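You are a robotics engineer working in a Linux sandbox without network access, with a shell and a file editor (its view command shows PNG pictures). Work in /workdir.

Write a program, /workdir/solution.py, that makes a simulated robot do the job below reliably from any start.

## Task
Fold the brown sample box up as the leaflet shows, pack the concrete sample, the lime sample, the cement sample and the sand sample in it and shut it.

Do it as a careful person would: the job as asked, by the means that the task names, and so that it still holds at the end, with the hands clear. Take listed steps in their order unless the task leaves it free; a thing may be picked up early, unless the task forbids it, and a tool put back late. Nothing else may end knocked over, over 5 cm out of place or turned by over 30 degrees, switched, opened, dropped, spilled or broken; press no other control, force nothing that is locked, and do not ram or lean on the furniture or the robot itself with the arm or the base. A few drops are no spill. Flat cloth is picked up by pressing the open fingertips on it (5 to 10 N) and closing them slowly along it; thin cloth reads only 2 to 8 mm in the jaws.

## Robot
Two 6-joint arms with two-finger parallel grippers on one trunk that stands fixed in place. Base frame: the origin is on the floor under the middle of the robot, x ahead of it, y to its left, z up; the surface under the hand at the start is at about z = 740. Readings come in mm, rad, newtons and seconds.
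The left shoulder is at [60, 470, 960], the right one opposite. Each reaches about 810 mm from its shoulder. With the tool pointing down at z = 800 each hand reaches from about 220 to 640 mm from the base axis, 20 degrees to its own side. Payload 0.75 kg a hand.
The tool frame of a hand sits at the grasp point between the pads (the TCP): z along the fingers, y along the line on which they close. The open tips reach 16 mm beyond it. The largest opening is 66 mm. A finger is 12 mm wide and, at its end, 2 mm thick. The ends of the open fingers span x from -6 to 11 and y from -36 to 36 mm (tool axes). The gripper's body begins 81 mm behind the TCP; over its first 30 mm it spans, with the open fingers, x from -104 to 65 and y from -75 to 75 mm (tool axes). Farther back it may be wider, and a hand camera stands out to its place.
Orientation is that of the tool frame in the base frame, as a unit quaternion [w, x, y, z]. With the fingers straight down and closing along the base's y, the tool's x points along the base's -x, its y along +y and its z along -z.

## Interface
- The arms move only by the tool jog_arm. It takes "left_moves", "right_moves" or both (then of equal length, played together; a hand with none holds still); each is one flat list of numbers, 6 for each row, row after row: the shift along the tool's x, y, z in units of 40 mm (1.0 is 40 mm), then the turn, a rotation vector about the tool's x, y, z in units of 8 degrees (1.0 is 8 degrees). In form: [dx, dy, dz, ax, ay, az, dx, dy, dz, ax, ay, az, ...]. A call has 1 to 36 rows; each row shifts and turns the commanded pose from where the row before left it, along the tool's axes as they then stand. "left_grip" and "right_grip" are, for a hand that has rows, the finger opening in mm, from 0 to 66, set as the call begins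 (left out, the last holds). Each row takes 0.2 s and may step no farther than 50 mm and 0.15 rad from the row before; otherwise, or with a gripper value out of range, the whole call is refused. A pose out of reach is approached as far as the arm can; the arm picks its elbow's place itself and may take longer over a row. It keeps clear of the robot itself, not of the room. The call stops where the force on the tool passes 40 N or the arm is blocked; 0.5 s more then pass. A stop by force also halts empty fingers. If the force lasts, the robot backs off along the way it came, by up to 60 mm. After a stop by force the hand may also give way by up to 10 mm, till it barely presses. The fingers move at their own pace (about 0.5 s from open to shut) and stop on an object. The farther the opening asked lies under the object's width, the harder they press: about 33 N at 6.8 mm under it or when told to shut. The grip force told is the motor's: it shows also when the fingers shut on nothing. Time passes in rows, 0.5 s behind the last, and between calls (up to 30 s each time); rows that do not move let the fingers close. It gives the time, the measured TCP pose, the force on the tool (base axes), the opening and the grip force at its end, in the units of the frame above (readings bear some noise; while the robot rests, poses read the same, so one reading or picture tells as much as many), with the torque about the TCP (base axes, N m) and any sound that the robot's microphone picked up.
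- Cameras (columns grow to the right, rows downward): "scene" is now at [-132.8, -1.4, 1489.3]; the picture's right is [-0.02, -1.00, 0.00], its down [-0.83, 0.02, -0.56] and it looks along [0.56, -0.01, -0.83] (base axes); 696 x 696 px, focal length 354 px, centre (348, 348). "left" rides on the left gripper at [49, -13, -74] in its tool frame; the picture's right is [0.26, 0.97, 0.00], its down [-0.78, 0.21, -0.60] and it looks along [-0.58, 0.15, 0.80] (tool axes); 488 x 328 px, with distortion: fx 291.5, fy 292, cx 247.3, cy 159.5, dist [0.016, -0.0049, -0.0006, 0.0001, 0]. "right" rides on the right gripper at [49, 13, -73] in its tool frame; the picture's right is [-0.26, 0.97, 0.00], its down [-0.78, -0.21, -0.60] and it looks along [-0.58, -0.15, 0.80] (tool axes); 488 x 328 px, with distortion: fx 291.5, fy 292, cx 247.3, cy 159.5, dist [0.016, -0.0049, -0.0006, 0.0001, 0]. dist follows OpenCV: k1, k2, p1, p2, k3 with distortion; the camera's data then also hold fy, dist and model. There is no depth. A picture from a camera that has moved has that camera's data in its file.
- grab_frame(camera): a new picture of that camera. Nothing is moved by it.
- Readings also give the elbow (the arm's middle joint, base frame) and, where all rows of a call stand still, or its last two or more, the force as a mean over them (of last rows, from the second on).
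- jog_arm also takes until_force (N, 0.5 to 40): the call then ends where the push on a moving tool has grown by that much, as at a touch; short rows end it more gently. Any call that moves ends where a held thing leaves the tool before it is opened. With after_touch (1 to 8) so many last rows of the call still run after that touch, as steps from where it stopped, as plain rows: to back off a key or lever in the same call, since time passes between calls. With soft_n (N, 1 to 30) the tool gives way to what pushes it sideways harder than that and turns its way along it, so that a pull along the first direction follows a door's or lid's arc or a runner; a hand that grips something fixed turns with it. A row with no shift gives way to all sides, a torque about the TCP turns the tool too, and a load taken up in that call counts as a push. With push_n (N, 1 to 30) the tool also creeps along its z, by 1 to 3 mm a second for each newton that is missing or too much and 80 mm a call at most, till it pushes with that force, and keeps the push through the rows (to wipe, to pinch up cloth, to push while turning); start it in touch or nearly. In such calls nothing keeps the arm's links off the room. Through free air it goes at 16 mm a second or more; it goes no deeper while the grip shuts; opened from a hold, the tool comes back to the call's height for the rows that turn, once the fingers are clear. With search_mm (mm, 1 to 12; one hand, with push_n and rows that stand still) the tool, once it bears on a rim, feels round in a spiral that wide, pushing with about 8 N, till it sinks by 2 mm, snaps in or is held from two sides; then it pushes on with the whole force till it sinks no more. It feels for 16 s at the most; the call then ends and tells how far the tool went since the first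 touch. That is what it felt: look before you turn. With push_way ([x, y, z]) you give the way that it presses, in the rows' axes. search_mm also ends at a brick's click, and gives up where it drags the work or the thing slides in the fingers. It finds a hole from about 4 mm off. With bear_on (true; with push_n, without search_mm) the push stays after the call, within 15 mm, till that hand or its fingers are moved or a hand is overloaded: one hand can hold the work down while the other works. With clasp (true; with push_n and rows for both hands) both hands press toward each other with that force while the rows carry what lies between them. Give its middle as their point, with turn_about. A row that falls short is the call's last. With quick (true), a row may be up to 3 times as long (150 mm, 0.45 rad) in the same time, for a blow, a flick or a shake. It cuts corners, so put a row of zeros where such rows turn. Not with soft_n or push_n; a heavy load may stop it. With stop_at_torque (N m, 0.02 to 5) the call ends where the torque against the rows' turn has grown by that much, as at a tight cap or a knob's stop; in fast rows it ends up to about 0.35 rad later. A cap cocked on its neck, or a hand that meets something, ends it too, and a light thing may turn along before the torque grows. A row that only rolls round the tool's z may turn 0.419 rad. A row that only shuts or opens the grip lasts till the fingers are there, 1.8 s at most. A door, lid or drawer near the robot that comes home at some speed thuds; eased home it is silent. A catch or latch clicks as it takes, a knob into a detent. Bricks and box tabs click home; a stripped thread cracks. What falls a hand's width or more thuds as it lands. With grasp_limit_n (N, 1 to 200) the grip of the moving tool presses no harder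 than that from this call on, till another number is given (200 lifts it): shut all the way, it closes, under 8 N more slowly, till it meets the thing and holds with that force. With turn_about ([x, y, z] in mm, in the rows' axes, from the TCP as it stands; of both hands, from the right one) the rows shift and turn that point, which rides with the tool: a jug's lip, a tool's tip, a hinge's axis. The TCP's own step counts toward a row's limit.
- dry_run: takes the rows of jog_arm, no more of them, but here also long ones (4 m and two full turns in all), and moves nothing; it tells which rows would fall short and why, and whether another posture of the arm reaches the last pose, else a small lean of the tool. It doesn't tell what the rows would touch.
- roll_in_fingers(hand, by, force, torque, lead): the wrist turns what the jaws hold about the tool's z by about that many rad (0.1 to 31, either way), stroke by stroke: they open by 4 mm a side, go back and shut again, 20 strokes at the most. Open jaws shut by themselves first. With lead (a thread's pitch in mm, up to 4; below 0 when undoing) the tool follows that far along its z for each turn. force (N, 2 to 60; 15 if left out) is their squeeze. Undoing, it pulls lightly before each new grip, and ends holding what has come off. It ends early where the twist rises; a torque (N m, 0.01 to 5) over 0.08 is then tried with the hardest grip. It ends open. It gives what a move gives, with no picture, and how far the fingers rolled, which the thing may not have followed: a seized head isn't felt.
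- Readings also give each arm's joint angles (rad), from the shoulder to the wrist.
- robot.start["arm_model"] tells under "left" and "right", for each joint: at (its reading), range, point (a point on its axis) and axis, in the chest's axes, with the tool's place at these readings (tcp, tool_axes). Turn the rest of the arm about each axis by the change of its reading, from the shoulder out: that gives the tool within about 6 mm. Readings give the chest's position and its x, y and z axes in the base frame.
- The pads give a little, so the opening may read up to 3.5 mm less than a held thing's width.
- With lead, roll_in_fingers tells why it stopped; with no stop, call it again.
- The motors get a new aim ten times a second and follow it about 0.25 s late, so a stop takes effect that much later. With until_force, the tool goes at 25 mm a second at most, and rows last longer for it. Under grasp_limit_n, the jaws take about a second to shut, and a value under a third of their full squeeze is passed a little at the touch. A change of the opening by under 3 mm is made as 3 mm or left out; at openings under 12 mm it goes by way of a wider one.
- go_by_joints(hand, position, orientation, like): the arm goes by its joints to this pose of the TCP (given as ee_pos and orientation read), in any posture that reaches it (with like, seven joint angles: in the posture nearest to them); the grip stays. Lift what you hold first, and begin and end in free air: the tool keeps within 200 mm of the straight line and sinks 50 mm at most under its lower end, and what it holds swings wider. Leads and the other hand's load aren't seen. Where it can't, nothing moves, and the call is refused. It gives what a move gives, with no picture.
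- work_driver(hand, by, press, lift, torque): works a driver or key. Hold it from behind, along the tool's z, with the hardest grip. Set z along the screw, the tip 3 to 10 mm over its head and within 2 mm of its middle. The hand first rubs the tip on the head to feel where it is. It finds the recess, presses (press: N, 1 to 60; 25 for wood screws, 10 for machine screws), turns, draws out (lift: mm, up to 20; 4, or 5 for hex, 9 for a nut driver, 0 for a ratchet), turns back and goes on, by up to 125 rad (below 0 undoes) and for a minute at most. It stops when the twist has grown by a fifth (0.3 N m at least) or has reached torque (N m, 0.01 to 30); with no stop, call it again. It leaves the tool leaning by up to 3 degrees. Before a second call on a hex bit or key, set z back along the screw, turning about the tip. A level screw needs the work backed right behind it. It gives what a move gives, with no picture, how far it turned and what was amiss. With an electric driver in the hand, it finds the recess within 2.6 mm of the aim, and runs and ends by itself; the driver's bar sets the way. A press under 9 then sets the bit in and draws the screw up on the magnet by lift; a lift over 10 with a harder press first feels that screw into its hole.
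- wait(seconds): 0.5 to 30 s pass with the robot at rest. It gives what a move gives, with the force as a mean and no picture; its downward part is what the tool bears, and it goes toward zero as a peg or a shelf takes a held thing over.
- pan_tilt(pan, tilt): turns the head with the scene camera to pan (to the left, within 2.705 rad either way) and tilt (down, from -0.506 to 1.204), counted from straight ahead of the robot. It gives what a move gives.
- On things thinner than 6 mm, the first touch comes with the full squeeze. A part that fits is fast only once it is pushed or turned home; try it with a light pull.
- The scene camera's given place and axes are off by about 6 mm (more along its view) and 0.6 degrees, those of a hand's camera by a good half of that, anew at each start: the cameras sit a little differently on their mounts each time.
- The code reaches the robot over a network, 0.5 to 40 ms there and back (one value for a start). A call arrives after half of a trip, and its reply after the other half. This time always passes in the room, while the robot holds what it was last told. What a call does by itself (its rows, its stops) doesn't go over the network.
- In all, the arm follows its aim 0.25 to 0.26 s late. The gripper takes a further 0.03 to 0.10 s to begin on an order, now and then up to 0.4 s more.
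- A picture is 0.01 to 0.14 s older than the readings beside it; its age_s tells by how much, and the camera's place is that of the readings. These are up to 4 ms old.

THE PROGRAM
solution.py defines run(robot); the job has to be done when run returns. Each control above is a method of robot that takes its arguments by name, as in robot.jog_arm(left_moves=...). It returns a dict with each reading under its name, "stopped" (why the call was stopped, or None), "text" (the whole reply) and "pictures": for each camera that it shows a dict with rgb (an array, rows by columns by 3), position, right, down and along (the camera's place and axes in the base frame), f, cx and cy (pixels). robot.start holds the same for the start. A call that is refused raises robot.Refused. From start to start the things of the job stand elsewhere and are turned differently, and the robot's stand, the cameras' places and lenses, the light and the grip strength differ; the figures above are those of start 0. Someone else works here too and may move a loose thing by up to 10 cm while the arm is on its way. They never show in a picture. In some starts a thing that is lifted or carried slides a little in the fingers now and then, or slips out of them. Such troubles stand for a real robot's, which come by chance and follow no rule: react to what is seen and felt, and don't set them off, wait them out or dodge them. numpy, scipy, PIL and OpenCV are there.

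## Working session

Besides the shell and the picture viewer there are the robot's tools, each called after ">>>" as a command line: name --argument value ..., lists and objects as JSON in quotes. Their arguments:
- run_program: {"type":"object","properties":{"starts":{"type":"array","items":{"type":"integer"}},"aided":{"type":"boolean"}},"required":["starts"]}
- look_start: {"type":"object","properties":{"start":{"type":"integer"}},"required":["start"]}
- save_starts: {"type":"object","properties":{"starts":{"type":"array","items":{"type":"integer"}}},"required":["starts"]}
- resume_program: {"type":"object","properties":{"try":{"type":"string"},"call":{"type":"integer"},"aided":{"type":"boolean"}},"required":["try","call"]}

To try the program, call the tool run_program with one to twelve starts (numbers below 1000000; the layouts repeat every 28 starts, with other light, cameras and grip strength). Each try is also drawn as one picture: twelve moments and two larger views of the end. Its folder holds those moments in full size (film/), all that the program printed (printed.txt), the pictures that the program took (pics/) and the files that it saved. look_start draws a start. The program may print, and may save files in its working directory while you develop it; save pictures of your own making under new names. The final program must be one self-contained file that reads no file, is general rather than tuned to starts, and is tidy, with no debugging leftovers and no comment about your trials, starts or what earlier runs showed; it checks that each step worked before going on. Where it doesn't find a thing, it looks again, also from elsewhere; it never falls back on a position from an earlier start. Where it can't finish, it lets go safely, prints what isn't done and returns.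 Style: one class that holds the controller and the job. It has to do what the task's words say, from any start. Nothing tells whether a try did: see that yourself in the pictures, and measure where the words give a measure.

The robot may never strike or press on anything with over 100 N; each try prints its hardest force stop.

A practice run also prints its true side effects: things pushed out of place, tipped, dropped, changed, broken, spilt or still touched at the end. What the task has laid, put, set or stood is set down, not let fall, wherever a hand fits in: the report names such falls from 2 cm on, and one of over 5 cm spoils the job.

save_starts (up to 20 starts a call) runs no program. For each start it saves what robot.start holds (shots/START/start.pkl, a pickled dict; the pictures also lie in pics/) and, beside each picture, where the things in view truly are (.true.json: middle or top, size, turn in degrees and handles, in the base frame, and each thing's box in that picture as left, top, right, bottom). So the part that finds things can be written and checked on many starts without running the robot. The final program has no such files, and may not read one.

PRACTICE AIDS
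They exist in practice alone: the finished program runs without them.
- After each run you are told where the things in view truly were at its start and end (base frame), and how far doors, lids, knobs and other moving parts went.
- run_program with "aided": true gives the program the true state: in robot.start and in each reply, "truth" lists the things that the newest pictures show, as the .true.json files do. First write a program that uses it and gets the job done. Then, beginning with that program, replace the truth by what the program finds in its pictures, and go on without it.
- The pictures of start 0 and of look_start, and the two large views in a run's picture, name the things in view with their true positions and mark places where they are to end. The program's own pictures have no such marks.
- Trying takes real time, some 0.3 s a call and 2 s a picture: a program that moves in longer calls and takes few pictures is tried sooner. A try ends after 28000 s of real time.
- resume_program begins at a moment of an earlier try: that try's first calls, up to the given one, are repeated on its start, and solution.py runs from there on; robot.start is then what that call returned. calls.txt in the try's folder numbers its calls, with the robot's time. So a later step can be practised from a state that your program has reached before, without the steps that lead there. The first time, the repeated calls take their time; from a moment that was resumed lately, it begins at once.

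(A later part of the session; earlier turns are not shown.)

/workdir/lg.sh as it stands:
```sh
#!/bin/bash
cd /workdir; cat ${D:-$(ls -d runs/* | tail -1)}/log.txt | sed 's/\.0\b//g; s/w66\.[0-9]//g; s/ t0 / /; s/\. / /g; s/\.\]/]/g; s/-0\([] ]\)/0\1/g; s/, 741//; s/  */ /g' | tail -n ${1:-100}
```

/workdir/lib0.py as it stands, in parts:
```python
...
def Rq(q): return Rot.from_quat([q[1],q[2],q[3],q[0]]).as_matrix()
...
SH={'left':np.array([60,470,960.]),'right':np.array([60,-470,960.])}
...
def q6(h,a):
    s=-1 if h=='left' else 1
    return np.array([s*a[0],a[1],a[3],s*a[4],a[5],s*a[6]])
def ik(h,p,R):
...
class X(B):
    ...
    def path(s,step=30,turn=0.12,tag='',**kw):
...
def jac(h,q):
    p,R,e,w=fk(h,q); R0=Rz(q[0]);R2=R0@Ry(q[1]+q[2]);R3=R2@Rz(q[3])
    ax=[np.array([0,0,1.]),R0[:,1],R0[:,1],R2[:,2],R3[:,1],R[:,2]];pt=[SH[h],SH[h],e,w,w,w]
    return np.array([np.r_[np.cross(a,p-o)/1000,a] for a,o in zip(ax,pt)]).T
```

```bash
cd /workdir && cat > tmp/e1.py <<'E'
import sys; sys.path.insert(0,'/workdir')
from lib0 import *
from scipy.optimize import least_squares
np.set_printoptions(precision=1,suppress=True,linewidth=190)
exec(open('lib1.py').read().split('KP=')[0])
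def load(st,h):
    D=[d for d in pickle.load(open(f'runs/030_start{st}/err.pkl','rb')) if d[0]==h and d[2]]
    Q=np.array([q6(h,d[1][h+'_joint angles']) for d in D]); P=np.array([d[1][h+'_ee_pos'] for d in D]); R=np.array([Rq(d[1][h+'_orientation']) for d in D])
    return Q,P,R,np.array([d[2]['centre'] for d in D]),D
if __name__=='__main__':
  for st in (0,17,21,5):
    for h in SH:
        Q,P,R,T,D=load(st,h); J=np.array([jac(h,q) for q in Q])
        def model(x,k):
            off=x[:3]; r=R@off; e=P+r-T
            Jp=J[:,:3]*1000+np.cross(J[:,3:],r[:,:,None],axis=1)
            if k>=1: e=e+Jp@x[3:9]/1000
            if k>=2: e=e+x[9:12]
            if k==-1: e=e+x[3:6]
            return e
        o=f'{st} {h} n={len(Q)} '
        for k,n in((0,3),(-1,6),(1,9),(2,12)):
            r=least_squares(lambda x:np.r_[model(x,k).ravel(),x[3:]*.02],np.zeros(n),loss='soft_l1'); e=model(r.x,k)
            print(o,k,'rms',np.sqrt((e**2).mean(0)),'max',np.abs(e).max(0),r.x)
E
python3 tmp/e1.py
```

```text
0 left n=46  0 rms [3.5 3.3 1.8] max [9.3 6.9 5.3] [-0.2  4.1  8.3]
0 left n=46  -1 rms [1.2 1.4 1.2] max [2.7 3.4 3.5] [-0.7 -0.2 13.6  3.   5.7  4.8]
0 left n=46  1 rms [0.4 1.1 0.6] max [0.9 2.4 1.4] [ -1.5   0.1   8.9   9.8   5.3 -12.3   1.7  30.5  -0. ]
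0 left n=46  2 rms [0.3 0.3 0.3] max [0.7 0.7 1. ] [-1.3 -0.   8.2 -0.3 -6.3  6.   0.7 29.1  0.2  7.4 -0.3 -1.2]
0 right n=46  0 rms [3.6 3.9 3.4] max [ 9.9 12.1  8.3] [ 2.5 -2.7  4.6]
0 right n=46  -1 rms [2.5 3.3 2.2] max [6.8 7.2 4.7] [ 3.3  2.4 10.3  4.7 -4.6  5.5]
0 right n=46  1 rms [0.7 0.7 0.6] max [2.1 2.  1.2] [  1.1  -0.    6.4 -23.3   0.1  -4.3  52.4  19.1  -0.2]
0 right n=46  2 rms [0.4 0.4 0.5] max [0.9 0.9 1.1] [  1.    0.1   6.9 -16.4  -5.4   0.4  52.9  19.1  -0.3   3.3  -2.1  -1.1]
17 left n=46  0 rms [5.4 7.8 5. ] max [13.5 21.4 13.2] [ 1.2 -5.2  8.4]
17 left n=46  -1 rms [3.3 5.1 3.8] max [10.2 13.3  7.9] [ 2.7  0.8  1.4 -3.5 -9.9 -6.4]
17 left n=46  1 rms [1.  1.  0.8] max [2.7 3.9 2.5] [  2.7  -0.3   6.2 -38.6   2.2   5.1  81.  -37.3  -1. ]
17 left n=46  2 rms [0.4 0.4 0.7] max [1.1 1.1 2.7] [  2.4   0.1   5.8 -27.2   8.5  -3.8  84.1 -31.7  -2.1  -6.   -3.2   0.4]
17 right n=46  0 rms [1.8 1.  1. ] max [4.5 2.4 2.7] [1.4 1.8 7.9]
17 right n=46  -1 rms [1.2 0.7 0.9] max [2.6 2.2 1.9] [ 2.5  0.3  7.9 -1.   2.1  0.4]
17 right n=46  1 rms [0.6 0.8 0.6] max [1.6 2.5 1.2] [ 2.9 -0.1  9.3  2.5 -4.9  3.1  8.6 -7.8  0.1]
17 right n=46  2 rms [0.5 0.4 0.5] max [1.  1.1 1.1] [ 2.9  0.1  9.2 -2.2 -3.4 -7.5 10.  -5.6  0.1 -3.7 -0.9 -2.3]
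21 left n=46  0 rms [0.5 0.5 0.7] max [1.2 1.9 1.6] [0.3 0.3 7.2]
21 left n=46  -1 rms [0.3 0.3 0.6] max [0.6 1.  1.2] [0.4 0.  8.7 0.2 0.6 1.5]
21 left n=46  1 rms [0.3 0.3 0.5] max [0.7 0.5 1. ] [ 0.4  0.   8.9  1.8 -5.7  4.1 -2.6 -1.5  0. ]
21 left n=46  2 rms [0.3 0.3 0.5] max [0.6 0.5 0.9] [ 0.5 -0.   9.   0.2 -7.1  5.1 -3.2 -2.4 -0.   0.7  0.7 -0.4]
21 right n=46  0 rms [0.7 0.6 0.6] max [2.3 1.3 1.8] [ 2.2 -0.6  7.9]
21 right n=46  -1 rms [0.5 0.5 0.5] max [1.5 1.2 1.3] [ 2.2  0.   9.   0.4 -0.7  1.1]
21 right n=46  1 rms [0.4 0.4 0.4] max [1.1 1.1 1.3] [ 1.9 -0.   8.1 -1.4  1.8 -4.  -0.7  7.6  0.2]
21 right n=46  2 rms [0.4 0.4 0.4] max [1.3 0.8 1.4] [ 1.9 -0.1  7.9  0.6 -0.9 -0.9 -0.7  8.   0.2  1.3 -0.1 -0.6]
5 left n=46  0 rms [2.3 2.4 2. ] max [8.2 7.6 4.5] [1.3 0.7 9.9]
5 left n=46  -1 rms [2.3 2.3 2. ] max [8.5 6.4 4.5] [ 2.3  0.4  9.8  1.4 -0.5 -0. ]
5 left n=46  1 rms [0.7 0.6 0.6] max [1.6 1.3 1.5] [  1.2  -0.1   9.  -13.1   6.2  -9.6  49.8   9.1  -0.1]
5 left n=46  2 rms [0.3 0.3 0.3] max [0.9 0.9 0.7] [  1.3  -0.1   8.1 -14.7   3.6   0.2  52.3  10.9   0.    2.7  -2.6   0.8]
5 right n=46  0 rms [3.1 2.5 3.7] max [7.4 9.6 9.8] [ 2.3  0.7 11.6]
5 right n=46  -1 rms [3.1 2.4 3.6] max [9.9 9.2 9.3] [ 2.4  1.2  9.8  1.3 -0.  -2. ]
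5 right n=46  1 rms [1.4 1.  2.9] max [6.3 2.6 6.7] [  2.3  -0.1  12.6 -12.7  -7.1  13.4  43.7 -17.5  -0.9]
5 right n=46  2 rms [1.2 0.9 2.7] max [6.4 1.9 6.7] [  2.1   0.4  13.8 -12.8 -14.2   5.9  45.3 -18.   -1.3  -2.6  -3.5  -4.7]
```

```bash
cd /workdir && cat > tmp/e2.py <<'E'
import sys; sys.path.insert(0,'/workdir')
from lib0 import *
import glob
np.set_printoptions(precision=1,suppress=True,linewidth=190)
for st in (0,17,21):
    D=pickle.load(open(f'runs/007_start{st}/id.pkl','rb'))
    for h in SH:
        C=np.array([ik(h,*d[1][h]) for d in D]); Q=np.array([ik(h,np.array(d[2][h+'_ee_pos']),Rq(d[2][h+'_orientation'])) for d in D])
        E=(C-Q)*1e3; dQ=np.diff(Q,axis=0,prepend=Q[:1])*1e3
        for b in range(3):
            sl=slice(32*b+1,32*b+32); o=f'{st} {h:5} q1={Q[sl,1].mean():.2f} q2={Q[sl,2].mean():.2f} '
            for j in range(6):
                p=E[sl,j][dQ[sl,j]>6]; m=E[sl,j][dQ[sl,j]<-6]
                o+=f'| {np.median(p):5.1f} {np.median(m):5.1f} ~{max(p.std(),m.std()):.1f}' if len(p) and len(m) else '|   -'
            print(o)
E
python3 tmp/e2.py; python3 - <<'E'
import json,glob
S=set()
for f in glob.glob('/workdir/shots/*/pics/*scene*.true.json'):
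    d=json.load(open(f)); d=d if isinstance(d,list) else d.get('things',d)
    S.add(tuple(sorted((t['name'],tuple(t['size'])) for t in d if 'size' in t and 'sample box' in t['name'])))
print(S)
E
```

```text
0 left  q1=0.11 q2=2.06 |   1.1  -3.0 ~1.1|  13.9  -9.3 ~1.9|  -0.6 -13.6 ~5.0|  18.4  12.0 ~5.7|   6.3  -5.0 ~3.4|  -4.3  -7.8 ~5.3
0 left  q1=0.32 q2=1.94 |   1.2  -0.5 ~1.4|  12.0 -10.8 ~0.7|   9.7 -10.2 ~2.5|   2.3  -3.4 ~5.8|   4.3  -4.8 ~3.9|   1.0  -0.2 ~6.1
0 left  q1=0.54 q2=1.78 |   1.6  -1.4 ~1.4|  11.4 -18.4 ~0.5|   2.7 -11.6 ~2.9|  19.9  13.2 ~8.0|  -1.4 -11.2 ~3.6| -10.0  -9.1 ~7.3
0 right q1=0.11 q2=2.05 |   0.9  -4.2 ~1.3|   7.5 -14.9 ~1.5|   4.7  -6.1 ~3.6|   1.4  -2.1 ~6.2|   5.0  -4.1 ~3.7|  -2.1  -4.7 ~4.7
0 right q1=0.33 q2=1.93 |   1.9  -2.7 ~1.7|   7.9 -18.6 ~1.1|   6.9  -6.2 ~1.4|  11.2   2.9 ~4.0|   4.9  -4.3 ~4.1|  -1.0  -6.6 ~6.2
0 right q1=0.55 q2=1.77 |   0.4  -3.2 ~1.5|   3.7 -22.6 ~0.9|  10.3  -4.3 ~2.0|   0.4   1.5 ~9.8|   1.9  -3.8 ~2.9|  -8.6  -3.3 ~10.7
17 left  q1=0.11 q2=2.06 |   2.5  -2.3 ~3.1|  10.0 -15.3 ~2.4|   3.6 -12.1 ~3.0|   5.4   1.0 ~5.4|   4.3  -5.4 ~5.8|   3.7  -2.6 ~6.8
17 left  q1=0.33 q2=1.94 |   2.7  -1.9 ~2.1|   8.2 -15.6 ~0.2|   8.1  -8.5 ~3.1|  -1.7 -10.4 ~4.5|   3.3  -3.3 ~3.7|   6.2   1.5 ~7.6
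17 left  q1=0.54 q2=1.77 |   2.5  -2.2 ~1.4|   7.6 -19.5 ~1.3|   5.5  -5.6 ~3.5|   2.1  -6.7 ~8.8|   1.6  -9.4 ~3.7|   2.9   5.4 ~9.0
17 right q1=0.11 q2=2.05 |   1.2  -4.4 ~2.2|   8.9 -13.2 ~2.5|   4.1  -5.8 ~2.8|  -2.8  -3.1 ~4.5|   3.7  -5.7 ~4.2|   1.6   0.9 ~5.7
17 right q1=0.33 q2=1.93 |   2.6  -0.6 ~3.2|   9.5 -17.1 ~4.8|   9.3  -4.2 ~5.8|   6.0   2.7 ~4.7|   1.8  -6.7 ~3.3|   0.6  -5.2 ~7.6
17 right q1=0.55 q2=1.77 |   1.5  -0.7 ~2.2|   6.5 -29.4 ~1.9|  10.4  -1.2 ~6.1|   3.6  -0.7 ~14.3|   0.4 -10.4 ~3.4|  -0.8  -3.1 ~15.2
21 left  q1=0.11 q2=2.05 |  -1.2  -1.3 ~2.2|   9.2 -13.6 ~1.3|   3.4  -7.8 ~1.4|   6.9   0.6 ~5.0|   4.6  -3.8 ~3.6|   0.9  -1.9 ~5.4
21 left  q1=0.33 q2=1.93 |   2.6  -0.1 ~2.2|   9.7 -17.3 ~0.4|   7.8  -3.2 ~1.5|  -2.1 -11.2 ~4.5|   4.6  -5.8 ~3.3|   7.8   3.6 ~5.0
21 left  q1=0.54 q2=1.77 |   3.6  -2.5 ~1.8|   7.8 -21.6 ~0.6|   8.6  -4.9 ~3.8|   0.1  -3.1 ~9.8|   2.6  -6.2 ~3.2|  -0.8   5.1 ~14.1
21 right q1=0.11 q2=2.05 |   3.0  -0.9 ~2.2|   9.3 -12.9 ~1.7|   5.7 -10.5 ~0.6|  -6.7 -10.6 ~4.0|   1.2  -5.7 ~3.0|   7.3   6.6 ~6.3
21 right q1=0.32 q2=1.93 |   4.8   0.2 ~1.6|  10.8 -12.7 ~0.9|   7.7  -7.8 ~2.9|   2.2  -4.5 ~3.0|   4.8  -5.0 ~2.8|   8.2  -0.0 ~4.0
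21 right q1=0.55 q2=1.77 |   1.9  -1.1 ~1.7|   5.8 -21.6 ~1.0|  12.0  -5.9 ~3.2|  -4.0  -8.1 ~7.7|  -1.2  -8.8 ~4.5|   2.9   3.4 ~8.0
{(('brown sample box', (183.0, 143.0, 3.0)), ('brown sample box inside', (156.0, 106.0)))}
```

```bash
cd /workdir && for r in 014 015 016; do sed -n '/^def run/,$p' runs/${r}_start0/solution.py; done; D=runs/014_start0 ./lg.sh 40 | cut -c1-230; cat tmp/top.py
```

```text
def run(robot):
    b=D(robot); F,L=b.F,b.L
    def s0():
        b.mv(left=b.park('left'),right=b.park('right'),step=45); b.pic('scene')
        b.hold(L,45,0); b.setbox()
        b.fold(F,'left side',(-91.5,0),-U,44,142,90,.085,fend=1)
    def s1():
        b.mv(**{F:b.park(F)},step=45); b.setbox()
        b.hold(L,-45,0); b.setbox()
        b.fold(F,'right side',(91.5,0),U,44,142,30,.085,fend=1)
    def s2():
        b.hold(L,0,40); b.setbox()
        b.ear(F,-1,-1,2)
    def s3():
        b.setbox(); b.ear(F,1,-1,10)
    b.go([s0,s1,s2,s3])
def run(robot):
    b=D(robot); F,L=b.F,b.L
    def s2():
        b.hold(L,0,40); b.setbox()
        s=b;h=F;su=sv=-1
        n=U*su; e=V*sv; c=np.array([91.5*su,68.2*sv,0]); t=e
        def T(d,l,z):
            R=lean(t,10,n,10); return s.W(c+n*d+e*l+UP*z,R,(2.5,33*np.sign(R[:,1]@n),16))
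        s.mv(**{h:[s.rise(h),T(22,44,100),T(22,44,12)],h+'_grip':66},step=30)
        for g in (0,7,14,21,30,45,60,75,90,105):
            co,si=cs(g); s.mv(**{h:T(-44*si+2*co,44*co+7*si,12)},step=8,tag=f'g{g}')
        s.mv(**{h:T(-50,30,12)},step=8,tag=f'free')
        s.mv(**{h:T(-50,60,12)},step=8,tag=f'free')
    b.go([0,0,s2])
def run(robot):
    b=D(robot); F,L=b.F,b.L
    def s2():
        b.hold(L,0,100,b=38,f=12); b.setbox()
        b.ear(F,-1,-1,1)
    def s3():
        b.setbox(); b.ear(F,1,-1,8)
    def s4():
        b.mv(**{F:b.park(F)},step=45)
        b.hold(F,0,-50,b=40,f=12); b.setbox()
        b.ear(L,-1,1,4,12)
    def s5():
        b.setbox(); b.ear(L,1,1,4,12)
    b.go([0,0,s2,s3,s4,s5])
[59] wait l at[50 4.3 3.3] e[5 4.3 0.3] r[4 -5 -3] F[1 -4 28] w0 r at[-67.7 2.4 20.8] e[0.6 2.4 -1.4] r[-1 -1 2] F[-8 -3 6] box[390, -78] -6 ls=140 lfe=-13 lbe=-13 
[90] wait l at[50.5 4.8 3.4] e[5.5 4.8 0.4] r[4 -5 -3] F[3 -3 27] w0 r at[-67.3 2.9 20.7] e[1 2.9 -1.5] r[0 -1 2] F[-7 -2 6] box[390, -77] -6 ls=141 lfe=-13 lbe=-13 
[120] wait l at[50.7 5.1 3.5] e[5.7 5.1 0.5] r[4 -5 -3] F[1 -2 28] w0 r at[-67.3 3.2 20.5] e[1 3.2 -1.7] r[0 -1 2] F[-6 1 6] box[391, -77] -6 ls=141 lfe=-14 lbe=-14 
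[123] free r at[-125.8 -0.5 96.1] e[0.1 -0.5 -3.9] r[0 0 0] F[1 1 -4] box[391, -77] -6 ls=84 lfe=-1 lbe=-1 
=== stage 1 begins after call 15
[127] r at[-33.8 -252.6 220 ] e[-1.1 1.2 0 ] r[0 0 0] F[4 3 -1] box[391, -77] -6 ls=84 lbe=-1 lfe=-1 
[130] release l at[43.5 1.4 94.8] e[-1.5 1.4 -8.2] r[1 1 0] F[5 -4 -4] w0 box[390, -76] -6 ls=84 lbe=-1 lfe=-1 
[131] hold b35 l at[-45.6 -0.1 28 ] e[-0.6 -0.1 0 ] r[0 0 0] F[2 -2 1] w0 box[390, -76] -6 ls=84 lbe=-1 lfe=-1 
[134] press l at[-45.5 -0.9 3.8] e[-0.5 -0.9 0.8] r[1 -3 -3] F[-1 -2 25] w0 box[390, -76] -6 ls=84 lbe=-1 lfe=-1 
[138] fold b16 r at[145.4 0 11.9] e[0.9 0 -3.1] r[0 0 0] F[1 1 3] box[390, -76] -6 ls=84 lbe=-1 lfe=-1 
[140] table r at[145 -0.2 -3.1] e[1.5 -0.2 -2.1] r[0 0 0] F[3 3 11] w65.5 box[390, -76] -6 ls=84 lbe=-1 lfe=-1 
[141] edge l at[-45 0.8 3.8] e[0 0.8 0.8] r[2 -4 -4] F[2 -12 18] w0 r at[132.7 0.8 -3 ] e[-2.8 0.8 -2 ] r[1 2 0] F[17 6 2] box[390, -74] -6 ls=84 lbe=-1 lfe=-1 
[145] lift r at[122.8 0 22.5] e[-2.4 0 -4.8] r[1 2 -1] F[18 8 -1] box[388, -73] -7 rs=37 ls=84 lbe=-1 lfe=-1 
[147] under l at[-47.3 1.5 3.7] e[-2.3 1.5 0.7] r[2 -4 -4] F[2 -6 19] w0 r at[135 -0.7 -2.8] e[2.5 -0.7 -2.8] r[0 0 0] F[12 8 -2] box[388, -73] -7 rs=13 ls=84 lbe=-1 lfe=-1 
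[150] mid r at[114.2 -4.2 20 ] e[5.4 -4.2 -7.4] r[0 0 -1] F[14 9 -5] box[388, -73] -7 rs=49 ls=84 lbe=-1 lfe=-1 
[152] over r at[70.6 -3.6 21.5] e[2.3 -3.6 -0.7] r[0 1 0] F[9 4 0] box[388, -73] -7 rs=128 ls=84 lbe=-1 lfe=-1 
[183] wait l at[-48.6 2.9 3.7] e[-3.6 2.9 0.7] r[2 -3 -4] F[-1 -3 21] w0 r at[66.9 -1.7 21.2] e[-1.4 -1.7 -0.9] r[0 1 0] F[5 1 1] box[387, -72] -7 rs=132 ls=84 lbe=-1 lfe=-1 
[186] free r at[125.5 -0.1 91.1] e[-0.4 -0.1 -8.9] r[-1 1 0] F[2 2 -4] box[387, -71] -7 ls=84 rs=79 lbe=-1 lfe=-1 
=== stage 2 begins after call 28
[189] release l at[-47.8 0.5 98.1] e[-2.8 0.5 -4.9] r[1 0 0] F[0 -1 -4] w0 box[387, -72] -7 rs=79 ls=84 lbe=-1 lfe=-1 
[190] hold b35 l at[0.6 42.5 28.3] e[0.6 2.5 0.3] r[0 0 0] F[2 -1 3] w0 box[387, -72] -7 rs=79 ls=84 lbe=-1 lfe=-1 
[193] press l at[1.6 41.3 3.3] e[1.6 1.3 0.3] r[2 -3 -3] F[0 -2 26] w0 box[387, -72] -7 rs=79 ls=84 lbe=-1 lfe=-1 
[196] ear b20 r at[-117.5 -100.2 19.3] e[2 0 -0.7] r[0 -1 0] F[1 1 3] w0 box[387, -72] -7 lfe=-1 rs=79 ls=84 lbe=-1 
[199] ear90 r at[-70.8 -72.2 15.3] e[-14.2 -2 -4.7] r[-1 1 2] F[-13 -13 7] w0 box[401, -65, 743] -3 t1 lfe=13 bw=2 ls=116 fw=-5 wt=2 lbe=-1 rs=79 iw=2 
[200] open r at[-54.3 -71.7 16.9] e[-0.8 2.5 -3.1] r[0 0 1] F[5 11 -12] w56.8 box[411, -61, 743] 3 t1 lfe=13 bw=1 ls=114 lbe=-1 rs=79 fw=-4 wt=1 iw=2 
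[202] in r at[-50.8 -62.9 16.7] e[10.7 -18.7 -3.3] r[-1 2 -4] F[-10 -28 20] w55.4 box[416, -56, 743] 1 t1 lfe=12 bw=2 ls=116 lbe=-1 rs=79 fw=-5 wt=1 iw=3 
[203] pinch r at[-61.2 -58.9 16 ] e[19.3 -16.7 -4 ] r[-1 1 -4] F[-2 -19 8] w15.9 box[412, -55, 743] -2 t1 lfe=12 bw=1 ls=116 lbe=-1 fw=-5 rs=79 wt=1 iw=2 
[205] wait l at[24.1 58 3.6] e[21.3 21.6 0.6] r[3 -4 -2] F[2 5 30] w0 r at[-61.4 -58.4 15.9] e[19.1 -16.2 -4.1] r[-1 1 -4] F[-3 -20 8] w15.7 box[412, -54, 743] -3 t1 lfe=12 bw=1 ls=116 fw=-5 lbe=-1 rs=79 wt=1 iw=2 
[206] open r at[-57.7 -54.4 16.2] e[9.8 -12.2 -3.8] r[-1 1 -3] F[-2 -13 15] w42.9 box[415, -52, 743] -3 t1 lfe=12 bw=2 ls=117 lbe=-1 rs=79 fw=-5 wt=1 iw=3 
[208] up r at[-67.5 -61.1 28.1] e[0 -18.9 -71.9] r[-5 3 -2] F[1 0 -1] w43.8 box[406, -61, 749] -5 t4 lfe=11 bw=3 ls=118 lbe=-4 rs=69 rbe=1 fw=-5 iw=1 l=2 stopped in row 4 (right hand): the force on the tool passed its limit at 40 
=== stage 3 begins after call 39
[211] ear b20 r at[109.5 -129 -1.4] e[-10 -28.8 -21.4] r[-5 5 -3] F[2 0 6] w0 box[543, -79, 742] 33 lfe=5 lbe=-1 ls=108 wt=-1 iw=1 stopped in row 12 (right hand): the force on the tool passed its limit at 55 N (the readings are fr
[214] ear90 r at[52.5 -94.1 9.7] e[-4.2 -23.9 -10.3] r[-5 4 -2] F[-6 -4 2] w0 box[544, -73, 742] 33 lbe=-1 ls=84 lfe=2 wt=-1 iw=1 stops so far: 2, the hardest at 55 N
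[215] open r at[47.4 -96.9 10 ] e[-6.1 -22.7 -10 ] r[-5 4 -2] F[-7 -4 3] w55.7 box[560, -76, 742] 35 lbe=-1 ls=103 lfe=1 iw=1 stops so far: 2, the hardest at 55 N
[216] in r at[57.6 -69.4 6.4] e[-3.9 -25.2 -13.6] r[-5 3 -2] F[-7 -6 3] w55.7 box[575, -57] 30 lbe=-1 ls=112 lfe=1 iw=0 stops so far: 2, the hardest at 55 N
[218] pinch r at[78.7 -67.7 4.9] e[-1.8 -25.5 -15.1] r[-5 3 -2] F[-2 -3 3] w14.8 box[576, -55] 30 lbe=-1 ls=92 lfe=1 iw=0 stops so far: 2, the hardest at 55 N
[228] wait l at[6.3 39.6 9.7] e[20.2 16 6.7] r[3 -4 -2] F[0 0 -1] w0 r at[79 -67.4 4.5] e[-1.5 -25.2 -15.5] r[-5 3 -2] F[-2 -1 1] w14.8 box[576, -55] 30 lbe=-1 ls=92 lfe=1 iw=0 stops so far: 2, the hardest at 55 N
[229] open r at[62.9 -65.7 5.8] e[-4.6 -23.5 -14.2] r[-5 4 -2] F[-7 -6 2] w43.8 box[582, -55] 30 lbe=-1 ls=100 lfe=1 iw=0 stops so far: 2, the hardest at 55 N
[230] up r at[68.7 -60.5 80.6] e[1.2 -18.3 -19.4] r[-5 4 -2] F[1 0 -4] w43.8 box[583, -54] 30 lbe=-1 ls=84 lfe=1 iw=0 stops so far: 2, the hardest at 55 N
=== stage 4 begins after call 47
import sys; sys.path.insert(0,'.')
from fit0 import *
ims=[]
for s in range(28):
    d=pickle.load(open(f'shots/{s}/start.pkl','rb')); c=d['pictures']['scene']
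    X,Y=np.meshgrid(np.arange(800,150,-4.),np.arange(750,-750,-4.),indexing='ij')
    uv=project(c,np.stack([X,Y,X*0+740],-1)).astype(np.float32)
    im=cv2.remap(c['rgb'],uv[...,0],uv[...,1],cv2.INTER_LINEAR).copy()
    for x in (300,400,500,600): cv2.line(im,(0,(800-x)//4),(12,(800-x)//4),(255,0,0),1); cv2.line(im,(182,(800-x)//4),(192,(800-x)//4),(255,0,0),1)
    cv2.putText(im,str(s),(15,14),0,.5,(255,0,0)); ims.append(im)
cv2.imwrite('tmp/m.png',np.vstack([np.hstack(ims[i*4:i*4+4]) for i in range(7)])[...,::-1])
```

```bash
cd /workdir && D=runs/016_start0 ./lg.sh 60 | cut -c1-200 | grep -v wait
```

```text
=== stage 2 begins after call 28
[189] release l at[-47.7 0.5 97.9] e[-2.7 0.5 -5.1] r[1 0 0] F[0 1 -5] w0 box[387, -72] -7 rs=79 ls=84 lbe=-1 lfe=-1 
[191] hold b38 l at[-1.2 102 27.2] e[-1.2 2 -0.8] r[0 0 0] F[0 1 2] w0 box[387, -72] -7 lbe=-1 rs=79 ls=84 
[193] press l at[1.4 101.4 2.3] e[1.4 1.4 -0.7] r[2 -2 -2] F[-5 2 20] w0 box[387, -72] -7 lbe=-1 rs=79 ls=84 
[196] ear b22 CLEAR[71 66 22] r at[-114.5 -112.4 11.5] e[1 -0.2 -0.5] r[0 -1 1] F[1 -1 1] box[387, -72] -7 lfe=-1 lbe=-1 ls=84 
[198] ear80 r at[-47.9 -82.5 11.2] e[1.6 0 -0.8] r[0 0 0] F[-3 -4 2] box[387, -72] -7 lfe=79 lbe=-1 ls=84 
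[200] swap CLEAR[104 66 10] r at[-69.6 -130.4 13.2] e[1.9 1.8 1.2] r[0 0 0] F[3 3 -4] box[387, -72] -7 lfe=37 lbe=-1 ls=84 
[204] ear135 CLEAR[73 66 12] r at[-57.4 -44.5 12.1] e[3.7 -0.3 0.1] r[0 0 -1] F[-3 -4 3] box[387, -72] -7 lfe=123 ls=81 lbe=-1 
[205] pinch r at[-81.2 -40.2 10.9] e[-1.7 1 -1.1] r[0 0 0] F[-5 -5 3] w15.4 box[387, -72] -7 lfe=158 ls=92 lbe=-1 
[208] open r at[-60.4 -44.1 10.4] e[1.1 0.1 -1.6] r[0 0 0] F[3 5 -4] w55.4 box[387, -72] -7 lfe=127 ls=84 lbe=-1 
[210] up r at[-53.8 -86.3 100 ] e[-0.3 1.9 0 ] r[0 0 0] F[0 0 -5] w55.4 box[387, -72] -7 lfe=87 lbe=-1 ls=83 rs=79 
=== stage 3 begins after call 39
[212] ear b22 r at[115.2 -111.8 10 ] e[-0.3 0.4 -2 ] r[0 0 0] F[0 -1 2] box[387, -72] -7 lbe=-1 rs=79 
[215] ear80 r at[52.4 -83.2 11.2] e[2.9 -0.6 -0.8] r[0 0 -1] F[-4 -4 2] box[387, -72] -7 rfe=74 lfe=87 lbe=-1 rs=78 
[217] swap r at[69.6 -129.7 11.4] e[-1.9 2.5 -0.6] r[0 1 0] F[-5 -3 0] box[387, -72] -7 rfe=34 lbe=-1 
[221] ear135 r at[61 -44.1 10.8] e[-0.1 0 -1.2] r[0 0 0] F[-6 -5 1] box[389, -71] -6 rfe=131 rs=73 lbe=-1 
[222] pinch r at[79.9 -41.5 7.5] e[0.4 -0.3 -4.5] r[0 0 -1] F[8 6 0] w15.4 box[389, -71] -6 rfe=159 rs=81 lbe=-1 
[231] open r at[56.7 -43.2 8.8] e[-4.8 1 -3.2] r[0 1 0] F[2 3 -3] w55.4 box[389, -71] -6 rfe=130 rs=79 lbe=-1 
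[233] up r at[51.7 -86.5 97 ] e[-1.8 1.7 -3 ] r[0 0 0] F[0 1 -4] w55.4 box[389, -71] -6 rfe=93 lbe=-1 rs=79 ls=83 
=== stage 4 begins after call 47
[236] r at[-25.7 -261.7 219.4] e[-0.6 1.3 -0.6] r[0 0 0] F[5 4 -1] w55.4 box[389, -71] -6 lbe=-1 rs=79 ls=83 rfe=93 
[239] release l at[-0.9 100.9 98.4] e[-0.9 0.9 -4.6] r[0 0 0] F[-1 -1 -4] w0 box[387, -69, 742] -6 lbe=-1 rs=79 ls=83 rfe=93 
[243] hold b40 r at[0.1 -50 27.3] e[0.1 0 -0.7] r[0 0 0] F[0 -1 2] w0 box[387, -69, 742] -6 rfe=93 lfe=87 rs=79 ls=83 lbe=-1 
[245] press r at[2.1 -52.2 -2.1] e[2.1 -2.2 -5.1] r[-1 -1 1] F[-1 -1 13] w0 box[387, -70] -6 rfe=93 lfe=87 rs=79 ls=83 lbe=-1 
[247] ear b22 l at[-115.7 111.3 14.3] e[-0.2 -0.9 2.3] r[0 0 0] F[1 -1 2] w65.8 box[387, -70] -6 lbe=-1 rfe=93 lfe=87 rs=79 
[250] ear80 l at[-50.4 84 12.2] e[-0.9 1.5 0.2] r[0 0 0] F[-6 7 2] w65.8 box[387, -70] -6 lbe=72 rfe=93 lfe=87 rs=79 
[252] swap l at[-71.2 131.3 11.1] e[0.3 -0.9 -0.9] r[0 0 0] F[5 -5 -4] w65.8 box[387, -70] -6 lbe=34 rfe=93 lfe=87 rs=79 
[256] ear135 l at[-58.3 47 13.4] e[2.8 2.9 1.4] r[0 0 1] F[-4 6 2] box[387, -70] -6 lbe=124 ls=81 rfe=93 lfe=87 rs=79 
[257] pinch l at[-82.6 42.4 11.8] e[-0.1 1.2 -0.2] r[0 0 0] F[-5 7 3] w12.2 box[388, -70] -6 lbe=162 ls=88 rfe=93 lfe=87 rs=79 
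[262] open l at[-61.6 46.6 8 ] e[-0.1 2.4 -4 ] r[0 0 0] F[6 -6 -5] w56.3 box[388, -70] -6 lbe=128 ls=85 rfe=93 lfe=87 rs=79 
[264] up l at[-54.7 89 98.2] e[-1.2 0.8 -1.8] r[0 0 0] F[0 0 -4] w56.3 box[388, -70] -6 rfe=93 lfe=87 lbe=92 rs=79 ls=84 
=== stage 5 begins after call 59
[267] ear b40 l at[114.7 112.9 11.7] e[-0.8 0.7 -0.3] r[0 0 0] F[-9 5 3] box[388, -70] -6 rfe=93 lfe=87 rs=79 
[269] ear80 l at[49.8 84.8 8.1] e[0.3 2.2 -3.9] r[0 0 1] F[-1 2 1] box[388, -70] -6 rbe=72 rfe=93 lfe=87 lbe=92 rs=76 
[271] swap l at[69.1 132.2 11.2] e[-2.4 0 -0.8] r[0 1 0] F[-9 4 3] box[388, -70] -6 rbe=34 rfe=93 lfe=87 rs=73 
[275] ear135 l at[53 38.6 10.6] e[-8.1 -5.5 -1.4] r[0 1 -1] F[-13 6 4] box[390, -71] -8 rbe=122 rs=79 rfe=93 lfe=87 ls=84 
[276] pinch l at[83.8 42.4 7.9] e[1.3 1.2 -4.1] r[0 0 0] F[13 -9 -5] w10.1 box[389, -70] -7 rbe=165 rs=89 rfe=93 lfe=86 ls=84 
[281] open l at[62.3 46.2 7.6] e[0.8 2 -4.4] r[0 0 1] F[5 -2 -3] w55.7 box[389, -69] -7 rbe=129 rs=80 rfe=93 lfe=86 ls=84 
[283] up l at[49.9 88.1 92.2] e[-3.6 -0.1 -7.8] r[0 1 0] F[0 -1 -5] w55.7 box[389, -69] -7 rfe=93 lfe=86 rbe=94 rs=78 ls=84 
=== stage 6 begins after call 67
```

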